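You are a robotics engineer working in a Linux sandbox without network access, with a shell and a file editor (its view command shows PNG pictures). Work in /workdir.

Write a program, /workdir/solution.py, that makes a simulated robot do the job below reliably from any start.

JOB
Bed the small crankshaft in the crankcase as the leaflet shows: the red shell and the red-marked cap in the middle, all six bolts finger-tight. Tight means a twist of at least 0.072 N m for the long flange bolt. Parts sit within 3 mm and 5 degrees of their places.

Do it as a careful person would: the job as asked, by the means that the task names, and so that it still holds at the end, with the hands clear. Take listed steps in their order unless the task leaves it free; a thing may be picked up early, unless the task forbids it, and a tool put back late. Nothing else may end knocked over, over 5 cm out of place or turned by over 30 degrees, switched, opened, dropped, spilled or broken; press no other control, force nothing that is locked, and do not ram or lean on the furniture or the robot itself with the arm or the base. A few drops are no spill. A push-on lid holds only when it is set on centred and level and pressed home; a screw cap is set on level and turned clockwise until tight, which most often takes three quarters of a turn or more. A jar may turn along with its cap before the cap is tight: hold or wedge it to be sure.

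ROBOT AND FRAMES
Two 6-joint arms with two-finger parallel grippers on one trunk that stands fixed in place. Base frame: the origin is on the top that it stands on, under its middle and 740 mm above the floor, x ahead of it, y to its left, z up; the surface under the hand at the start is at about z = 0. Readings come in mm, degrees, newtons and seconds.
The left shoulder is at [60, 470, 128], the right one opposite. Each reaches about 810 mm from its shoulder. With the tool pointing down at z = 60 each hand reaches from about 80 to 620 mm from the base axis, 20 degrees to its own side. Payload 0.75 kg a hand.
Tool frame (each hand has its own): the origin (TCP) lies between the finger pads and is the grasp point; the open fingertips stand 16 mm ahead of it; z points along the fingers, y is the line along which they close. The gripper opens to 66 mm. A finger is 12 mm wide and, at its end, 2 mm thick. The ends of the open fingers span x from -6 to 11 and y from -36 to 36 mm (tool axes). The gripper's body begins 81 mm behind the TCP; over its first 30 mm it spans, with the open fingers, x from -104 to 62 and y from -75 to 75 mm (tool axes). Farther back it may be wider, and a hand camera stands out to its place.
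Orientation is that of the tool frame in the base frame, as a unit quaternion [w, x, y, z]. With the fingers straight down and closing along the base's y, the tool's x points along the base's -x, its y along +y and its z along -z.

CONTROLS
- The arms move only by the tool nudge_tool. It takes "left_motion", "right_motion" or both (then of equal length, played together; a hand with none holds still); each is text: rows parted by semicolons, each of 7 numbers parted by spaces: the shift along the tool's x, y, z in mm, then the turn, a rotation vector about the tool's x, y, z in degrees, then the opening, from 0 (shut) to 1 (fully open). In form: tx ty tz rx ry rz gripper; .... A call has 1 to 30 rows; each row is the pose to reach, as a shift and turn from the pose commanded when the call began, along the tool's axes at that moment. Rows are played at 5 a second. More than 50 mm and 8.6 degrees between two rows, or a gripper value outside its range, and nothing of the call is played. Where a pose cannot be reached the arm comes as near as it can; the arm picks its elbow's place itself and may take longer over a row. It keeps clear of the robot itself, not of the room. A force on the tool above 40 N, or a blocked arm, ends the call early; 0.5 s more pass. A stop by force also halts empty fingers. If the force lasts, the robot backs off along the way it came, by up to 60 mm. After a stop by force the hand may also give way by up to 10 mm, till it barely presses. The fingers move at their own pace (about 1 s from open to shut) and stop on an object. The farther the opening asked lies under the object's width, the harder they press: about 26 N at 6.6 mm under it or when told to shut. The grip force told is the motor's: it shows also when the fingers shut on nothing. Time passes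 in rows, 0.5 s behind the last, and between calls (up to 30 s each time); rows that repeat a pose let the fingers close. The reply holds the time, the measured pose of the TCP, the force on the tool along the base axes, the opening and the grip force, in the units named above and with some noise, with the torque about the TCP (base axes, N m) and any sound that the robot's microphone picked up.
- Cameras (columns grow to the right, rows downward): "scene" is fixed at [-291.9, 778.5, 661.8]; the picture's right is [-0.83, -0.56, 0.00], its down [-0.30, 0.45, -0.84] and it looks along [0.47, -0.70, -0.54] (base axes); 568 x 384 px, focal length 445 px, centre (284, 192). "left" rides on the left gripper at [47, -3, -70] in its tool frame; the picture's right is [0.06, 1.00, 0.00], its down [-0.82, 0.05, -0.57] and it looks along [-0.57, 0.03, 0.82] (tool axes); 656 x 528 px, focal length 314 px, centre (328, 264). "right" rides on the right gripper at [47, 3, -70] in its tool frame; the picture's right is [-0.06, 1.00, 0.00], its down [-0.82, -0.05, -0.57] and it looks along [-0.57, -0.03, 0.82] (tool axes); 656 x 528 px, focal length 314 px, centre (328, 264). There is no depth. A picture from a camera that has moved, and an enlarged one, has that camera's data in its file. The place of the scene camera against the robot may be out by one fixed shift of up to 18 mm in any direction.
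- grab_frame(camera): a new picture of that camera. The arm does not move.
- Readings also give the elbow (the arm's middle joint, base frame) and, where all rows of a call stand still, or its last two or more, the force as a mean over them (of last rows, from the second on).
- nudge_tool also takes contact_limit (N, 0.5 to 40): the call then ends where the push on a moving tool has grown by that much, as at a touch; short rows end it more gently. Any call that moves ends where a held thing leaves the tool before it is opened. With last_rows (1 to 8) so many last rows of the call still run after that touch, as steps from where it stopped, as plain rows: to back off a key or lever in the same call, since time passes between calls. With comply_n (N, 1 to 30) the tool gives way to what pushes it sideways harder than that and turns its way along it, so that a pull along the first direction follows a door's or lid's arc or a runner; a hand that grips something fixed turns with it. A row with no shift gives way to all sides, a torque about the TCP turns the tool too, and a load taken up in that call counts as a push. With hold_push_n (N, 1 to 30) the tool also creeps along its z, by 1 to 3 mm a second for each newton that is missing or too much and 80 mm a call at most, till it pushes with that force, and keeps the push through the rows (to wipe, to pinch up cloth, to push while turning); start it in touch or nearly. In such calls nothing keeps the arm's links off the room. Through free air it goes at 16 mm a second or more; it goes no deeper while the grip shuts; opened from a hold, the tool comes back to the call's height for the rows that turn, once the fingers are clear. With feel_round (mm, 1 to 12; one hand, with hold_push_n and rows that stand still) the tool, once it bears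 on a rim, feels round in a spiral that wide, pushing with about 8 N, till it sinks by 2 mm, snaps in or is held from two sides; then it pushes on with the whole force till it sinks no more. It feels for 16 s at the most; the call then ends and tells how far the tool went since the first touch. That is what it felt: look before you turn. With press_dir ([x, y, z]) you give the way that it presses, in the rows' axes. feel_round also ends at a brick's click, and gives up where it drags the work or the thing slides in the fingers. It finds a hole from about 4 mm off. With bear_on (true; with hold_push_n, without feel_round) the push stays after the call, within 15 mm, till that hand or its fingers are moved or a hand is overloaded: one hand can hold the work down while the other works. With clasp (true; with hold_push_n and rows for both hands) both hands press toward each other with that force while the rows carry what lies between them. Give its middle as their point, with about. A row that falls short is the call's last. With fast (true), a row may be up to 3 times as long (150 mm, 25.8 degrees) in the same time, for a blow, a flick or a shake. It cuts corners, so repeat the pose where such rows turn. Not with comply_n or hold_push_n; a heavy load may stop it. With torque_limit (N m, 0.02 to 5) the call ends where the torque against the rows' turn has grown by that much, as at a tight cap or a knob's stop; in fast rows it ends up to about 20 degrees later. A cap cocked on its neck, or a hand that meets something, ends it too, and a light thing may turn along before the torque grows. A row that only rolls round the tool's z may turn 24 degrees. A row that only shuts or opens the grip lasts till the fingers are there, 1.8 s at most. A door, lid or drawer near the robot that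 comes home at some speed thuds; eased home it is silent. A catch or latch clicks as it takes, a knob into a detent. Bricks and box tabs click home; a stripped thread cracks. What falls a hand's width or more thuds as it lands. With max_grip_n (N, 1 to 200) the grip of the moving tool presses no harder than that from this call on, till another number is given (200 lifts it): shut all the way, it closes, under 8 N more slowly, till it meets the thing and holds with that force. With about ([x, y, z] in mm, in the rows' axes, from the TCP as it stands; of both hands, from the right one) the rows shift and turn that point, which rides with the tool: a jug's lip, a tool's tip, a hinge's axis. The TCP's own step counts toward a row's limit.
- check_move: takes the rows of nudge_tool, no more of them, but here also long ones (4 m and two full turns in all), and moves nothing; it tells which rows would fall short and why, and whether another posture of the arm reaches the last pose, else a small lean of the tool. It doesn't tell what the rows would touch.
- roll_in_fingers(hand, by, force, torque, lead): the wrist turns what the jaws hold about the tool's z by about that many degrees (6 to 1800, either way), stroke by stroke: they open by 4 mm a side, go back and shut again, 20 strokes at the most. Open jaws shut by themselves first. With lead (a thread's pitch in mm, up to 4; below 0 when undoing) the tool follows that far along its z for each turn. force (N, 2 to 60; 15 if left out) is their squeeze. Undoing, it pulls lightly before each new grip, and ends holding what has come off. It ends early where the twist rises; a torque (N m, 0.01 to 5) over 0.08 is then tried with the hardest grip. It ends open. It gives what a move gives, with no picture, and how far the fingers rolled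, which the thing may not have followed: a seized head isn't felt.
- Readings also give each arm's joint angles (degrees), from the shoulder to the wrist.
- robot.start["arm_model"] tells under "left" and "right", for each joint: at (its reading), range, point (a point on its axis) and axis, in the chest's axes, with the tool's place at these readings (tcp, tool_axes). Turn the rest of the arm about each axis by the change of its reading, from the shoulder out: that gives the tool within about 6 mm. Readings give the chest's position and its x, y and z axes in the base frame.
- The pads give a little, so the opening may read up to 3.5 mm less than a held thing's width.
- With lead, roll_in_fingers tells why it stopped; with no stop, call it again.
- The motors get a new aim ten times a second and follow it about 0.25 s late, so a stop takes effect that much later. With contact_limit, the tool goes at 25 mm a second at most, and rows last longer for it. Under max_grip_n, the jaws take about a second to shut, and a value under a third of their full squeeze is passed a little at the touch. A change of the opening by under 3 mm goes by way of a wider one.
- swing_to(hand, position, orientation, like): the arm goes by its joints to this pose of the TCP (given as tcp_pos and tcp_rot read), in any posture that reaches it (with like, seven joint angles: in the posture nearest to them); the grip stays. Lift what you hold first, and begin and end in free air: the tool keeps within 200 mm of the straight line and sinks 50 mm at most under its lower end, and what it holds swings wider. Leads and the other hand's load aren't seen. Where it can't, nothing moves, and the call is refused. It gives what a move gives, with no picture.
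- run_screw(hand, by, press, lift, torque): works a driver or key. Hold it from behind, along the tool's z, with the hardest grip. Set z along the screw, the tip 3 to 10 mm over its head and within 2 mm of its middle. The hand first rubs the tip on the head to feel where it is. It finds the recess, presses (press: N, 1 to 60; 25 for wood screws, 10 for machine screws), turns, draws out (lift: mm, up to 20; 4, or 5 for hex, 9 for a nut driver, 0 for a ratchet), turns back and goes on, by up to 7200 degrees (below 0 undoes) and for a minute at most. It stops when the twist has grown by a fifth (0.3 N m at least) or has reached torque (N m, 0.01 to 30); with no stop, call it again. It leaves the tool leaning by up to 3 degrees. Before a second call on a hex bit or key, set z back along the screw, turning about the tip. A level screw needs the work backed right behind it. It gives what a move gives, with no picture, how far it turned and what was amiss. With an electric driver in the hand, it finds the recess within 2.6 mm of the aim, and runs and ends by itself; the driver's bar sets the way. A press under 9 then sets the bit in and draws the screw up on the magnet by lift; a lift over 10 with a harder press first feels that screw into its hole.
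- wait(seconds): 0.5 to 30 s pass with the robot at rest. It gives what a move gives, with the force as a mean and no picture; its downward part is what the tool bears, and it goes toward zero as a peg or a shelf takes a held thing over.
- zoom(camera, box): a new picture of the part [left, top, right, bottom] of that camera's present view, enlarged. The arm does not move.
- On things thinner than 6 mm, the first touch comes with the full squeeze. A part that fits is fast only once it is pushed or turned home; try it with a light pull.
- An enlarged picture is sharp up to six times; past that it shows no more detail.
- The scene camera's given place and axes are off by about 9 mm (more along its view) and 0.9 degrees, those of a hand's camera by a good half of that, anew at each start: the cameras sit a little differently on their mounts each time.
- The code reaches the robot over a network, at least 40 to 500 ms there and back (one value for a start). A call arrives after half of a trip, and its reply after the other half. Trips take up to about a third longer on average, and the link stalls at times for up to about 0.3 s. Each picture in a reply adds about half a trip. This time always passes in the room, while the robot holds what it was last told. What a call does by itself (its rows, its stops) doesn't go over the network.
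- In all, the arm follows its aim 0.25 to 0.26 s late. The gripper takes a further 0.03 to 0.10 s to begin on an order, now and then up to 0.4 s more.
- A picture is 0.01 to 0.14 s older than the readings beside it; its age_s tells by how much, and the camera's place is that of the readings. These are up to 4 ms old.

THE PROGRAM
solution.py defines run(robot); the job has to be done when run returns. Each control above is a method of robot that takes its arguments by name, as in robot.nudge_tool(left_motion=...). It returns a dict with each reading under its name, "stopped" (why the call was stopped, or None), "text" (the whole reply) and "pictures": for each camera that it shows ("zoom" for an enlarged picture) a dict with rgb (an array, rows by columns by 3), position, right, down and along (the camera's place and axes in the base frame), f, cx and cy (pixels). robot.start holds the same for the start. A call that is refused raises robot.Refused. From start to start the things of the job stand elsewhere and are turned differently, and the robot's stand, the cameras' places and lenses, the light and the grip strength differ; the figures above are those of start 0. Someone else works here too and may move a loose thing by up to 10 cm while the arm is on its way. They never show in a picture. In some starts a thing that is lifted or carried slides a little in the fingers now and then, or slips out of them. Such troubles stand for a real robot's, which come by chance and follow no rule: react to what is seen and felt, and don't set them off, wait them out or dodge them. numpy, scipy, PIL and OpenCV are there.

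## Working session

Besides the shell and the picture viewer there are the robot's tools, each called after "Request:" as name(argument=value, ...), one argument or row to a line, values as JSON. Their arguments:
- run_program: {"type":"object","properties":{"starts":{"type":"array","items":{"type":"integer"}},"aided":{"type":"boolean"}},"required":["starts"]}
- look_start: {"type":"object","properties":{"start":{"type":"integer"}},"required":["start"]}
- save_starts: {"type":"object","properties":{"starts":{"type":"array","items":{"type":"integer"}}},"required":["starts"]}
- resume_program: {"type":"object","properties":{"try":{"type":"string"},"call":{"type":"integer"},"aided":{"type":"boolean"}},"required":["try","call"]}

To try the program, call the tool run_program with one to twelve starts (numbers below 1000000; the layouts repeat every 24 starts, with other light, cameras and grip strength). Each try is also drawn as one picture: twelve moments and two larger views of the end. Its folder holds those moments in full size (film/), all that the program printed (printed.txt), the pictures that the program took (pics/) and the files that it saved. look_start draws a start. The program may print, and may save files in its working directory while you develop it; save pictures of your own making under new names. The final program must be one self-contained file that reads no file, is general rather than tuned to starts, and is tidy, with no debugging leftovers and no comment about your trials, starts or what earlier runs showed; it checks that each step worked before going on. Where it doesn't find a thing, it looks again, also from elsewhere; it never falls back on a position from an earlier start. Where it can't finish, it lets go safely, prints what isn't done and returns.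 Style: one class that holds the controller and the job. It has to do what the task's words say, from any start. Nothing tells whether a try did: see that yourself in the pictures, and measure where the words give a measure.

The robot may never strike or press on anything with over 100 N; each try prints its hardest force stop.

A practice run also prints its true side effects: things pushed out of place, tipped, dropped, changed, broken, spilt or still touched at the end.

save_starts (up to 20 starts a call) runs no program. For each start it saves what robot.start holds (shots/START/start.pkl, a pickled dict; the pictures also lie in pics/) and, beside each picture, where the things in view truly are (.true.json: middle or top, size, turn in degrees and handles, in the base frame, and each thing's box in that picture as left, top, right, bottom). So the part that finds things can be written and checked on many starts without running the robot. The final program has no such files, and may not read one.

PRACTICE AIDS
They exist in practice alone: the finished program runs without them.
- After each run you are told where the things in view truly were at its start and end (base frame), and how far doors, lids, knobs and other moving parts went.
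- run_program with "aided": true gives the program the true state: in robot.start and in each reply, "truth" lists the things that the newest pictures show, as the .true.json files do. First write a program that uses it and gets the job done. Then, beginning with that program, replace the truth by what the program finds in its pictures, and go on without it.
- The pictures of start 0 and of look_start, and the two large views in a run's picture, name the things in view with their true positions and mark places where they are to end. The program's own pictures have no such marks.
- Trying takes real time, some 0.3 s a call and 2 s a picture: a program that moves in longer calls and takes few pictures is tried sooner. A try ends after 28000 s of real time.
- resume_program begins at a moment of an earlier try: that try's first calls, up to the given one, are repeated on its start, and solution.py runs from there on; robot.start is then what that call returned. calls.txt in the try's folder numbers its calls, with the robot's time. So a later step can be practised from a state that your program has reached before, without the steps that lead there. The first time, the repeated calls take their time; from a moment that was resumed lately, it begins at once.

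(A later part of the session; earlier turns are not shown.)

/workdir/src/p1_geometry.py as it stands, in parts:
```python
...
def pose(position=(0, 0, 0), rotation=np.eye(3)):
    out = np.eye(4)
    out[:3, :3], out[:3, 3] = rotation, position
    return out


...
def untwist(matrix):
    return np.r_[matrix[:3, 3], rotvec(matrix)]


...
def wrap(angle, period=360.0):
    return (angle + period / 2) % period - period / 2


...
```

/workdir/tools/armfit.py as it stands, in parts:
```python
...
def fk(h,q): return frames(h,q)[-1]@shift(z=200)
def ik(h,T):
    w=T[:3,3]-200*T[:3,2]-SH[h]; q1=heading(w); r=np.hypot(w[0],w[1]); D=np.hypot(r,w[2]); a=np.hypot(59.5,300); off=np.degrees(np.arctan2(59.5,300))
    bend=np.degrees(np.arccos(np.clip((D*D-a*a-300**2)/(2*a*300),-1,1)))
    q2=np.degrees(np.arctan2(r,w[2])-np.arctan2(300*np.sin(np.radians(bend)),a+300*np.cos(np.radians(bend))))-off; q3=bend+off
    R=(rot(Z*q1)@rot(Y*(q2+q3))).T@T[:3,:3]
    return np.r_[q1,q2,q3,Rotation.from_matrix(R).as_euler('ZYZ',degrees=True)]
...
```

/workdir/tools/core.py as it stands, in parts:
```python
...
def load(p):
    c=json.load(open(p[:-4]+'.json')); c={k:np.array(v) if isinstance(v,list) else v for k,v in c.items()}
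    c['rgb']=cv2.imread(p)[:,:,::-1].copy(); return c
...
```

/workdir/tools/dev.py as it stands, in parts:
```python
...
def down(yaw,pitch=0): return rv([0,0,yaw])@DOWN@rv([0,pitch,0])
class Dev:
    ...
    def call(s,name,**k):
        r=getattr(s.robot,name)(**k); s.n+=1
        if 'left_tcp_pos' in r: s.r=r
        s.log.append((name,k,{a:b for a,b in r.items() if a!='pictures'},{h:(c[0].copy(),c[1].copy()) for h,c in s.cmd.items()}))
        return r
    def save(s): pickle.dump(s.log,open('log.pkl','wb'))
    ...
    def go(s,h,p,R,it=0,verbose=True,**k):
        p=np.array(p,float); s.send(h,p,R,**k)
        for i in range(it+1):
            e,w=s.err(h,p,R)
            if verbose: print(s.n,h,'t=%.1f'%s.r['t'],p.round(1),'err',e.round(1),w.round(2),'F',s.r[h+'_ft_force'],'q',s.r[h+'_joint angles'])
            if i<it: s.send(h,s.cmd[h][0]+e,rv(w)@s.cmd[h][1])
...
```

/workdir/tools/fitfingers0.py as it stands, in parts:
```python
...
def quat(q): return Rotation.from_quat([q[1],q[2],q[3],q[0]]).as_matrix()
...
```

```bash
cd /workdir; ls src tools runs; python3 - <<'E'
import pickle,sys,numpy as np
sys.path.insert(0,'tools')
import armfit as A, dev
L=pickle.load(open('runs/007_start7/log.pkl','rb'))
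# reading noise / quantisation: joint angles against the pose
D=[]
for n,k,r,c in L:
    if n=='nudge_tool':
        for h,s in(('left',-1),('right',1)):
            q=A.ik(h,A.pose(r[h+'_tcp_pos'],dev.quat(r[h+'_tcp_rot']))); j=np.array(r[h+'_joint angles'])[[0,1,3,4,5,6]]*[s,1,1,s,1,s]
            D.append(A.wrap(q-j))
D=np.array(D);print(D[::2].mean(0),D[::2].std(0));print(D[1::2].mean(0),D[1::2].std(0))
E
```

```text
runs:
002_start1
004_start5
005_start5
006_start7
007_start7
008_start7

src:
p1_geometry.py
p2_edges.py
p3_models.py
p4_search.py

tools:
__pycache__
armdata.py
armfit.py
core.py
dev.py
fit0.py
fitcrank.py
fitfingers.py
fitfingers0.py
fitparts.py
geo.py
mont.py
[-0.    0.01 -0.06 -0.    0.03 -0.05] [0.04 0.07 0.14 0.05 0.11 0.05]
[ 0.01  0.02 -0.09 -0.02  0.03  0.06] [0.03 0.06 0.07 0.05 0.06 0.06]
```

```bash
cd /workdir; cat > solution.py <<'E'
import sys; sys.path.insert(0,'/workdir/tools')
from dev import *
import armfit as A
def run(robot):
    d=Dev(robot); rng=np.random.default_rng(1)
    d.go('left',[200,300,250],down(-45),verbose=False); d.go('right',[200,-300,250],down(45),verbose=False)
    def play(h,qs):
        T0=A.pose(*d.cmd[h]); rows=[np.r_[A.untwist(A.inv(T0)@A.fk(h,q)),1] for q in qs]; T=A.fk(h,qs[-1]); d.cmd[h]=(T[:3,3],T[:3,:3])
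        d.call('nudge_tool',**{h+'_motion':'; '.join(' '.join('%.3f'%x for x in row) for row in rows)})
    def meas(h): return A.ik(h,A.pose(*d.pose(h)))
    sg=np.array([1,1,-1,1,1,1])
    for h,yaw,P in(('left',0,[150,0,130.]),('left',0,[50,220,120.]),('right',0,[150,0,130.])):
        R=down(yaw); P=np.array(P)
        d.go(h,P+[0,0,60],R,verbose=False)
        x,y,z,w=Rot.from_matrix(R).as_quat(); t=d.r['t']
        r=d.call('swing_to',hand=h,position=list(P),orientation=[w,x,y,z]); d.cmd[h]=(P,R); print('swing',d.r['t']-t,d.pose(h)[0])
        q0=A.ik(h,A.pose(P,R)); lag=[]
        for s in(1,-1,1,-1):
            play(h,[q0+s*sg*1.,q0+s*sg*2.,q0+s*sg*1.,q0,q0]); lag.append(meas(h)-q0)
        lag=np.array(lag); band=(lag[0]+lag[2]-lag[1]-lag[3])/4*sg; bias=lag.mean(0); print(h,'band',band,'bias',bias,'rep',lag[0]-lag[2])
        C=A.fk(h,q0+bias)
        for amp,n,rep in((0,1,1),(1,8,1),(1.5,10,1),(2.2,12,1),(3,16,1),(1.5,6,2),(2,8,2)):
            E=[];t=d.r['t']
            for k in range(4):
                play(h,[q0+rng.choice([-1.3,1.3],6)]*2+[q0]+[q0+(-1)**i*sg*np.maximum(band,.1)*amp*(1-.7*i/n) for i in range(n) for _ in range(rep)]+[q0])
                E.append(A.untwist(A.inv(C)@A.pose(*d.pose(h))))
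            E=np.array(E); print(amp,n,rep,'dt %.1f'%((d.r['t']-t)/4),'mean',E.mean(0),'sd',E.std(0))
        d.go(h,P+[0,0,80],R,verbose=False)
        d.go(h,[200,300 if h=='left' else -300,250],down(0),verbose=False)
    d.save()
E
```

```text
(no output)
```

Request:
run_program(
  starts=[7,2],
)

```text
start 7: the program ran to its end; ended at 338 s after 110 calls; force stops 0; side effects: none; picture: runs/009_start7/film.png
truly, at the start (base frame, mm): small crankshaft middle [226.0, 350.0, 42.0], turned -65.0 degrees; copper bearing shell middle [20.0, 312.0, 21.0], turned -83.0 degrees; narrow main cap middle [155.0, -191.0, 14.0], turned -63.0 degrees; red bearing shell middle [33.0, 209.0, 21.0], turned -83.0 degrees; wide main cap middle [242.0, -173.0, 14.0], turned -128.0 degrees; copper bearing shell middle [27.0, 260.0, 21.0], turned -83.0 degrees; narrow main cap middle [332.0, -232.0, 14.0], turned -66.0 degrees; long flange bolt middle [10.0, -195.0, 29.0], turned -105.0 degrees; long flange bolt middle [55.0, -206.0, 29.0], turned -105.0 degrees; long flange bolt middle [-1.0, -239.0, 29.0], turned -105.0 degrees; long flange bolt middle [43.0, -251.0, 29.0], turned -105.0 degrees; long flange bolt middle [-13.0, -284.0, 29.0], turned -105.0 degrees; long flange bolt middle [31.0, -295.0, 29.0], turned -105.0 degrees; leaflet middle [446.0, 65.0, 133.0], turned -94.0 degrees; crankshaft holder middle [230.0, 341.0, 19.0], turned -65.0 degrees; long bolt holder middle [21.0, -245.0, 15.0], turned -105.0 degrees
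truly, at the end (base frame, mm): small crankshaft middle [226.0, 350.0, 42.0], turned -65.0 degrees; copper bearing shell middle [20.0, 312.0, 21.0], turned -83.0 degrees; narrow main cap middle [155.0, -191.0, 14.0], turned -63.0 degrees; red bearing shell middle [33.0, 209.0, 21.0], turned -83.0 degrees; wide main cap middle [242.0, -173.0, 14.0], turned -128.0 degrees; copper bearing shell middle [27.0, 260.0, 21.0], turned -83.0 degrees; narrow main cap middle [332.0, -232.0, 14.0], turned -66.0 degrees; long flange bolt middle [10.0, -195.0, 29.0], turned -105.0 degrees; long flange bolt middle [55.0, -206.0, 29.0], turned -105.0 degrees; long flange bolt middle [-1.0, -239.0, 29.0], turned -105.0 degrees; long flange bolt middle [43.0, -251.0, 29.0], turned -105.0 degrees; long flange bolt middle [-13.0, -284.0, 29.0], turned -105.0 degrees; long flange bolt middle [31.0, -295.0, 29.0], turned -105.0 degrees; crankshaft holder middle [230.0, 341.0, 19.0], turned -65.0 degrees; long bolt holder middle [21.0, -245.0, 15.0], turned -105.0 degrees; shell holder middle [27.0, 260.0, 12.0], turned -83.0 degrees
swing 0.9000000000000004 [149.7   0.3 126.2]
left band [0.16 0.68 0.33 0.2  0.05 0.19] bias [-0.07  1.08  0.74 -0.04 -0.21 -0.06] rep [ 0.07  0.11 -0.29  0.03  0.29  0.18]
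0 1 1 dt 1.5 mean [-0.11 -1.04  1.31 -0.4   0.03  0.06] sd [2.06 1.58 3.06 0.36 0.13 0.51]
1 8 1 dt 3.0 mean [-0.68 -0.12 -2.9   0.26 -0.03 -0.09] sd [2.3  0.91 0.92 0.13 0.09 0.22]
1.5 10 1 dt 3.4 mean [-0.75 -0.26  0.17 -0.09  0.03 -0.03] sd [1.37 0.36 1.9  0.24 0.05 0.2 ]
2.2 12 1 dt 3.8 mean [-0.65 -0.51  0.17 -0.03  0.    0.06] sd [0.77 0.65 1.03 0.   0.   0.1 ]
3 16 1 dt 4.6 mean [-1.32  0.08 -1.05  0.   -0.03 -0.14] sd [0.29 0.87 0.03 0.1  0.05 0.09]
1.5 6 2 dt 3.8 mean [-0.39  0.05 -1.17 -0.    0.12 -0.06] sd [1.06 0.76 0.56 0.05 0.   0.17]
2 8 2 dt 4.6 mean [-0.85 -0.22 -0.15  0.03  0.    0.  ] sd [0.38 0.82 0.51 0.13 0.   0.11]
swing 1.0 [ 50.9 220.7 119.8]
left band [0.33 0.53 0.55 0.16 0.05 0.24] bias [ 0.01  0.59  0.39 -0.02  0.2   0.05] rep [-0.16  0.08  0.01  0.12 -0.2  -0.2 ]
0 1 1 dt 1.6 mean [ 0.46  0.68  0.03  0.09  0.14 -0.08] sd [1.43 2.87 2.27 0.54 0.14 0.24]
1 8 1 dt 2.9 mean [-0.47 -0.47  0.18  0.2  -0.14 -0.12] sd [0.55 1.48 1.4  0.24 0.13 0.17]
1.5 10 1 dt 3.4 mean [ 0.43 -0.27  0.21  0.2   0.03 -0.11] sd [0.3  0.8  0.2  0.1  0.08 0.05]
2.2 12 1 dt 3.8 mean [ 0.31  0.01 -0.01  0.23  0.03  0.  ] sd [0.19 0.43 0.16 0.12 0.08 0.17]
3 16 1 dt 4.6 mean [-0.19  0.26 -0.01  0.14  0.   -0.06] sd [0.27 0.15 0.26 0.11 0.13 0.22]
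1.5 6 2 dt 3.8 mean [-0.17  0.08 -0.09  0.14  0.06 -0.14] sd [0.44 0.3  0.46 0.14 0.05 0.16]
2 8 2 dt 4.5 mean [ 0.28 -0.52  0.08  0.11  0.15 -0.2 ] sd [0.31 0.78 0.19 0.05 0.   0.1 ]
swing 0.9000000000000057 [151.1  -0.7 126.5]
right band [0.17 0.75 0.49 0.08 0.11 0.19] bias [ 0.02  1.08  0.64  0.06 -0.02 -0.02] rep [-0.05  0.13 -0.17  0.09  0.17  0.17]
0 1 1 dt 1.5 mean [-0.09 -0.84 -3.96 -0.37  0.05 -0.12] sd [1.76 1.53 2.88 0.43 0.09 0.22]
1 8 1 dt 3.0 mean [-0.16  0.69  2.82  0.2  -0.    0.03] sd [0.83 1.19 0.93 0.33 0.05 0.21]
1.5 10 1 dt 3.3 mean [-0.14  0.01 -0.59 -0.03 -0.   -0.03] sd [0.82 0.68 0.75 0.19 0.05 0.17]
2.2 12 1 dt 3.8 mean [0.43 0.32 0.36 0.03 0.06 0.11] sd [0.51 0.71 0.63 0.32 0.1  0.05]
3 16 1 dt 4.6 mean [-0.02  0.37  0.61 -0.    0.03  0.23] sd [0.45 0.43 0.41 0.17 0.06 0.05]
1.5 6 2 dt 3.8 mean [ 0.01  0.55 -0.23 -0.06  0.03  0.06] sd [0.32 0.91 0.74 0.18 0.06 0.05]
2 8 2 dt 4.5 mean [-0.94  0.37 -0.18 -0.06 -0.03  0.03] sd [0.71 1.05 0.71 0.18 0.08 0.12]

start 2: the program ran to its end; ended at 386 s after 110 calls; force stops 0; side effects: none; picture: runs/009_start2/film.png
truly, at the start (base frame, mm): small crankshaft middle [237.0, 268.0, 42.0], turned -117.0 degrees; copper bearing shell middle [80.0, 209.0, 21.0], turned -119.0 degrees; narrow main cap middle [167.0, -288.0, 14.0], turned -65.0 degrees; red bearing shell middle [30.0, 118.0, 21.0], turned -119.0 degrees; wide main cap middle [200.0, -190.0, 14.0], turned -75.0 degrees; copper bearing shell middle [55.0, 164.0, 21.0], turned -119.0 degrees; narrow main cap middle [255.0, -372.0, 14.0], turned -51.0 degrees; leaflet middle [398.0, -81.0, 133.0], turned -82.0 degrees; crankshaft holder middle [233.0, 260.0, 19.0], turned -117.0 degrees; long bolt holder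 middle [52.0, -265.0, 15.0], turned -76.0 degrees; grey bench bin middle [590.0, 450.0, 38.0], turned -94.0 degrees
truly, at the end (base frame, mm): small crankshaft middle [237.0, 268.0, 42.0], turned -117.0 degrees; copper bearing shell middle [80.0, 209.0, 21.0], turned -119.0 degrees; narrow main cap middle [167.0, -288.0, 14.0], turned -65.0 degrees; red bearing shell middle [30.0, 118.0, 21.0], turned -119.0 degrees; wide main cap middle [200.0, -190.0, 14.0], turned -75.0 degrees; copper bearing shell middle [55.0, 164.0, 21.0], turned -119.0 degrees; narrow main cap middle [255.0, -372.0, 14.0], turned -51.0 degrees; crankshaft holder middle [233.0, 260.0, 19.0], turned -117.0 degrees; long bolt holder middle [52.0, -265.0, 15.0], turned -76.0 degrees; shell holder middle [55.0, 164.0, 12.0], turned -119.0 degrees; leaflet middle [398.0, -81.0, 133.0], turned -82.0 degrees
swing 1.4000000000000004 [151.8   0.9 126.3]
left band [0.08 0.73 0.55 0.18 0.14 0.19] bias [-0.05  1.04  0.71 -0.02  0.01 -0.19] rep [-0.16  0.18  0.25 -0.01 -0.43 -0.39]
0 1 1 dt 2.0 mean [ 0.23  0.54  2.58 -0.29  0.03  0.2 ] sd [1.04 1.94 2.75 0.38 0.22 0.41]
1 8 1 dt 3.4 mean [-1.38 -0.57 -3.09  0.4  -0.09  0.03] sd [1.12 1.04 1.67 0.33 0.17 0.14]
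1.5 10 1 dt 3.8 mean [-0.19 -0.63  2.35 -0.23  0.14  0.23] sd [1.19 0.74 0.99 0.24 0.09 0.15]
2.2 12 1 dt 4.2 mean [ 0.02 -0.75  0.67  0.09  0.03  0.17] sd [0.8  0.59 1.15 0.09 0.05 0.05]
3 16 1 dt 5.0 mean [-0.93  0.07  0.76 -0.03  0.09  0.06] sd [0.88 0.83 1.48 0.17 0.05 0.05]
1.5 6 2 dt 4.2 mean [-0.35  0.25  0.7  -0.14 -0.    0.09] sd [0.48 1.24 0.45 0.15 0.   0.06]
2 8 2 dt 4.9 mean [-0.35 -0.66  1.04 -0.06 -0.    0.11] sd [0.19 0.58 0.67 0.1  0.   0.05]
swing 1.4000000000000057 [ 51.4 221.3 119.5]
left band [0.14 0.56 0.54 0.25 0.07 0.01] bias [-0.1   0.41  0.69  0.08 -0.04 -0.1 ] rep [ 0.2  -0.05  0.23 -0.24 -0.19  0.29]
0 1 1 dt 2.0 mean [-0.03 -0.4  -1.4  -0.06  0.12 -0.08] sd [0.95 2.02 2.37 0.61 0.14 0.17]
1 8 1 dt 3.4 mean [-0.08 -1.41 -0.81  0.03  0.03 -0.11] sd [0.18 1.12 1.1  0.21 0.1  0.15]
1.5 10 1 dt 3.8 mean [-0.16 -1.46 -0.61  0.03  0.17  0.03] sd [0.16 0.38 0.43 0.08 0.06 0.17]
2.2 12 1 dt 4.2 mean [ 0.32 -0.87 -0.43 -0.06  0.11  0.03] sd [0.33 0.54 0.43 0.15 0.   0.1 ]
3 16 1 dt 5.0 mean [-0.18 -1.51 -0.72  0.11  0.2  -0.11] sd [0.15 0.35 0.7  0.22 0.13 0.05]
1.5 6 2 dt 4.3 mean [-0.41 -0.62 -0.27 -0.09  0.17 -0.11] sd [0.2  1.02 0.4  0.2  0.06 0.17]
2 8 2 dt 5.0 mean [-0.48 -0.94 -0.4  -0.03  0.14 -0.08] sd [0.48 0.78 0.58 0.06 0.1  0.06]
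swing 1.3999999999999773 [150.1  -1.2 126.5]
right band [0.12 0.85 0.72 0.16 0.28 0.13] bias [-0.02  1.15  0.83  0.08 -0.25 -0.01] rep [ 0.17  0.08 -0.09 -0.1  -0.01  0.31]
0 1 1 dt 2.0 mean [ 0.36  1.83 -4.16 -0.43 -0.   -0.14] sd [2.12 1.13 2.4  0.47 0.06 0.35]
1 8 1 dt 3.4 mean [-0.55  0.85  1.44  0.29 -0.03  0.09] sd [0.4  0.26 0.97 0.1  0.05 0.21]
1.5 10 1 dt 3.8 mean [-0.6   0.39 -1.97 -0.11 -0.06 -0.11] sd [0.56 0.68 0.82 0.1  0.08 0.09]
2.2 12 1 dt 4.2 mean [ 0.07 -0.34 -1.44  0.09  0.    0.06] sd [0.7  0.34 0.81 0.06 0.06 0.05]
3 16 1 dt 5.0 mean [ 0.51  0.03  0.2   0.09 -0.03 -0.06] sd [0.16 0.29 0.87 0.06 0.05 0.15]
1.5 6 2 dt 4.2 mean [ 0.63 -0.44 -2.26  0.   -0.03 -0.09] sd [1.06 0.42 0.43 0.05 0.05 0.13]
2 8 2 dt 5.0 mean [ 0.6   0.02 -2.05 -0.03 -0.12 -0.06] sd [0.07 0.69 0.89 0.17 0.06 0.12]
```

```bash
cd /workdir && wc -l src/*.py tools/*.py && cat src/p1_geometry.py src/p2_edges.py
```

```text
   66 src/p1_geometry.py
  188 src/p2_edges.py
   46 src/p3_models.py
   66 src/p4_search.py
   25 tools/armdata.py
   44 tools/armfit.py
   42 tools/core.py
   54 tools/dev.py
   27 tools/fit0.py
   48 tools/fitcrank.py
   53 tools/fitfingers.py
   32 tools/fitfingers0.py
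   68 tools/fitparts.py
   11 tools/geo.py
   12 tools/mont.py
  782 total
import itertools

import cv2
import numpy as np
from scipy import ndimage
from scipy.spatial import ConvexHull
from scipy.spatial.transform import Rotation

X, Y, Z = np.eye(3)


# ---------------------------------------------------------------- rigid motions (mm, degrees)

def rot(vector):
    return Rotation.from_rotvec(np.radians(vector)).as_matrix()


def rotvec(matrix):
    return np.degrees(Rotation.from_matrix(matrix[:3, :3]).as_rotvec())


def pose(position=(0, 0, 0), rotation=np.eye(3)):
    out = np.eye(4)
    out[:3, :3], out[:3, 3] = rotation, position
    return out


def shift(x=0.0, y=0.0, z=0.0):
    return pose((x, y, z))


def turn(x=0.0, y=0.0, z=0.0):
    return pose(rotation=rot((x, y, z)))


def twist(six):
    return pose(six[:3], rot(six[3:]))


def untwist(matrix):
    return np.r_[matrix[:3, 3], rotvec(matrix)]


def inv(matrix):
    return pose(-matrix[:3, :3].T @ matrix[:3, 3], matrix[:3, :3].T)


def apply(matrix, points):
    return np.asarray(points, float) @ matrix[:3, :3].T + matrix[:3, 3]


def unit(vectors):
    vectors = np.asarray(vectors, float)
    return vectors / np.maximum(np.linalg.norm(vectors, axis=-1, keepdims=True), 1e-9)


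def heading(vector):
    return float(np.degrees(np.arctan2(vector[1], vector[0])))


def wrap(angle, period=360.0):
    return (angle + period / 2) % period - period / 2


def angle_between(a, b):
    return float(np.degrees(np.arccos(np.clip(unit(a) @ unit(b), -1, 1))))


# ---------------------------------------------------------------- edge models
# An edge is an array of samples: point (3), tangent (3), outward direction (3), the normal of
# a face that must look at the camera (3; zero for none) and the cue by which it shows (1).

ANY, DARK, BRIGHT, WARM = range(4)


def samples(points, tangents, outward, facing, cue):
    count = len(points)
    return np.hstack([points] + [np.broadcast_to(np.asarray(v, float), (count, 3))
                                 for v in (tangents, outward, facing)] + [np.full((count, 1), cue)])


def line(start, end, outward=(0, 0, 0), facing=(0, 0, 0), cue=ANY, step=1.5):
    start, end = np.array(start, float), np.array(end, float)
    count = max(2, int(round(np.linalg.norm(end - start) / step)))
    along = (np.arange(count)[:, None] + 0.5) / count
    return samples(start + along * (end - start), unit(end - start), outward, facing, cue)


def arc(centre, radius, u=X, v=Y, span=(0, 360), facing=(0, 0, 0), cue=ANY, outward=None, step=1.2):
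    count = max(4, int(round(np.radians(span[1] - span[0]) * radius / step)))
    angle = np.radians(span[0] + (span[1] - span[0]) * (np.arange(count)[:, None] + 0.5) / count)
    radial = np.cos(angle) * u + np.sin(angle) * v
    return samples(centre + radius * radial, np.cos(angle) * v - np.sin(angle) * u,
                   radial if outward is None else outward, facing, cue)


def solid(corners):
    """A convex body that hides what lies behind it, as the planes of its faces."""
    return np.unique(ConvexHull(np.array(corners, float)).equations.round(4), axis=0)


def box(xs, ys, zs):
    return solid(list(itertools.product(xs, ys, zs)))


def rod(start, end, radius, sides=12):
    start, end = np.array(start, float), np.array(end, float)
    u = unit(np.cross(end - start, (0.3, 0.5, 0.7)))
    v = unit(np.cross(end - start, u))
    angle = np.arange(sides)[:, None] * 2 * np.pi / sides
    ring = radius * (np.cos(angle) * u + np.sin(angle) * v)
    return solid(np.vstack([start + ring, end + ring]))


def shape(edges, solids=(), rounds=()):
    """rounds are cylinders (start, end, radius, cue), whose outlines depend on the view."""
    return {"edges": np.vstack(edges), "solids": list(solids), "rounds": list(rounds)}


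def hidden(points, eye, solids, margin=0.35):
    """Which of the points lie behind one of the solids, seen from the eye."""
    out = np.zeros(len(points), bool)
    for planes in solids:
        at_eye = planes[:, :3] @ eye + planes[:, 3] + margin
        rate = (points - eye) @ planes[:, :3].T
        rate[np.abs(rate) < 1e-9] = 1e-9
        crossing = -at_eye / rate
        enter = np.where(rate < 0, crossing, 0).max(1)
        leave = np.where(rate > 0, crossing, 1).min(1)
        out |= np.maximum(enter, 0) < np.minimum(leave, 1)
    return out


def project(picture, points):
    """Pixels of points given in the camera's frame."""
    depth = np.maximum(points[..., 2:], 1.0)
    return points[..., :2] / depth * picture["f"] + (picture["cx"], picture["cy"])


def in_frame(picture, pixels, border=3):
    rows, columns = picture["rgb"].shape[:2]
    return ((pixels > border) & (pixels < (columns - 1 - border, rows - 1 - border))).all(-1)


def visible_edges(picture, model, place, others=()):
    """The model's samples that show when it lies at place (camera frame) among the others."""
    eye = inv(place)[:3, 3]
    edges = [model["edges"]]
    for start, end, radius, cue in model["rounds"]:
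        start, end = np.array(start, float), np.array(end, float)
        axis = unit(end - start)
        sight = eye - start - axis * ((eye - start) @ axis)
        near = radius / max(np.linalg.norm(sight), 1e-6)
        if near < 0.9:
            for side in (-1, 1):
                out = near * unit(sight) + side * np.sqrt(1 - near ** 2) * np.cross(axis, unit(sight))
                edges.append(line(start + radius * out, end + radius * out, out, cue=cue, step=1.0))
    edges = np.vstack(edges)
    seen = apply(place, edges[:, :3])
    keep = (seen[:, 2] > 20) & in_frame(picture, project(picture, seen))
    sight = unit(eye - edges[:, :3])
    keep &= (np.abs(edges[:, 9:12]).sum(1) == 0) | ((edges[:, 9:12] * sight).sum(1) > 0.1)
    keep &= np.abs((edges[:, 3:6] * sight).sum(1)) < 0.97
    edges = edges[keep]
    edges = edges[~hidden(edges[:, :3], eye, model["solids"])]
    for other, where in others:
        edges = edges[~hidden(apply(inv(where) @ place, edges[:, :3]), inv(where)[:3, 3],
                              other["solids"], margin=other.get("margin", 0.35))]
    return edges


def edge_geometry(picture, edges, place):
    """Pixel, outward normal in the picture and camera-frame point of each sample."""
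    seen = apply(place, edges[:, :3])
    pixels = project(picture, seen)
    tangent = unit(project(picture, apply(place, edges[:, :3] + 0.2 * edges[:, 3:6])) - pixels)
    normal = tangent[:, ::-1] * (1, -1)
    outward = project(picture, apply(place, edges[:, :3] + 0.2 * edges[:, 6:9])) - pixels
    return pixels, normal * np.where((normal * outward).sum(1) < 0, -1, 1)[:, None], seen


def edge_strength(picture, pixels, normals, cues, reach):
    """How strongly an edge of each sample's cue shows at -reach..reach pixels along its normal."""
    if "tone" not in picture:
        picture["tone"] = np.sqrt(cv2.GaussianBlur(picture["rgb"].astype(np.float32), (0, 0), 0.7) + 4)
    steps = np.arange(-reach - 1, reach + 2)
    profile = 0
    for aside in (-1.5, 0, 1.5):
        grid = (pixels[:, None] + steps[:, None] * normals[:, None]
                + aside * (normals[:, ::-1] * (1, -1))[:, None]).astype(np.float32)
        profile = profile + cv2.remap(picture["tone"], grid, None, cv2.INTER_LINEAR,
                                      borderMode=cv2.BORDER_REPLICATE) / 3
    slope = profile[:, 2:] - profile[:, :-2]
    light = slope.mean(2)
    by_cue = np.stack([np.sqrt((slope ** 2).mean(2)), light, -light, slope[..., 2] - slope[..., 0]])
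    return np.maximum(by_cue[cues.astype(int), np.arange(len(cues))], 0)


def match_edges(picture, edges, place, reach):
    """For each sample the offset (pixels) of the likeliest edge nearby and its weight."""
    pixels, normals, seen = edge_geometry(picture, edges, place)
    strength = edge_strength(picture, pixels, normals, edges[:, 12], int(np.ceil(reach)) + 1)
    before, middle, after = strength[:, :-2], strength[:, 1:-1], strength[:, 2:]
    offsets = np.arange(middle.shape[1]) - middle.shape[1] // 2
    offsets = offsets + np.clip(0.5 * (before - after) / np.minimum(before - 2 * middle + after, -1e-6), -0.5, 0.5)
    worth = np.where((middle >= before) & (middle > after) & (middle > 0.22), middle / (middle + 1.0), 0)
    best = (worth * np.exp(-0.7 * (offsets / reach) ** 2)).argmax(1)
    rows = np.arange(len(edges))
    return offsets[rows, best], worth[rows, best], normals, seen


def edge_jacobian(picture, edges, place, normals, seen):
    """Pixels moved along each normal for a twist of the model in its own frame."""
    along = np.c_[normals, -(normals * seen[:, :2]).sum(1) / seen[:, 2]] * picture["f"] / seen[:, 2:]
    along = along @ place[:3, :3]
    return np.hstack([along, np.radians(np.cross(edges[:, :3], along))])


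def fit_model(pictures, model, guess, spread, reach=2.5, others=(), prior=None):
    """Draws a model onto its edges in pictures that share one camera frame.

    spread is how far (mm, degrees, in the model's frame) the pose may lie from the prior,
    reach how far (mm) edges are looked for at first. Gives the pose, the share of the samples
    that found their edge, their number and the pose's information matrix."""
    place = guess.copy()
    prior = guess if prior is None else prior
    stiff = np.diag(1 / np.array(spread, float) ** 2)
    share, count, information = 0.0, 0, stiff
    for stage in np.geomspace(reach, min(reach, 0.5), 4):
        shown = [(p, visible_edges(p, model, place, others)) for p in pictures]
        shown = [(p, edges) for p, edges in shown if len(edges)]
        count = sum(len(edges) for _, edges in shown)
        if count < 12:
            return place, 0.0, count, stiff
        for _ in range(3):
            rows = []
            for picture, edges in shown:
                scale = picture["f"] / np.median(apply(place, edges[:, :3])[:, 2])
                pixels = max(stage * scale, 2.0)
                offset, worth, normals, seen = match_edges(picture, edges, place, pixels)
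                rows.append(np.c_[edge_jacobian(picture, edges, place, normals, seen), offset, worth,
                                  np.full((len(edges), 3), (pixels, np.hypot(0.25 * scale, 0.7), 0.3 * scale + 0.4))])
            rows = np.vstack(rows)
            jacobian, (offset, worth, pixels, noise, tolerance) = rows[:, :6], rows[:, 6:].T
            step = np.zeros(6)
            for _ in range(4):
                miss = offset - jacobian @ step
                weight = worth / (1 + (miss / (0.4 * pixels)) ** 2) ** 2 / noise ** 2
                information = jacobian.T @ (jacobian * weight[:, None]) + stiff
                step = np.linalg.solve(information, jacobian.T @ (weight * offset)
                                       - stiff @ untwist(inv(prior) @ place))
            place = place @ twist(step)
            share = float(np.mean((worth > 0) & (np.abs(offset - jacobian @ step) < tolerance)))
    return place, share, count, information
```

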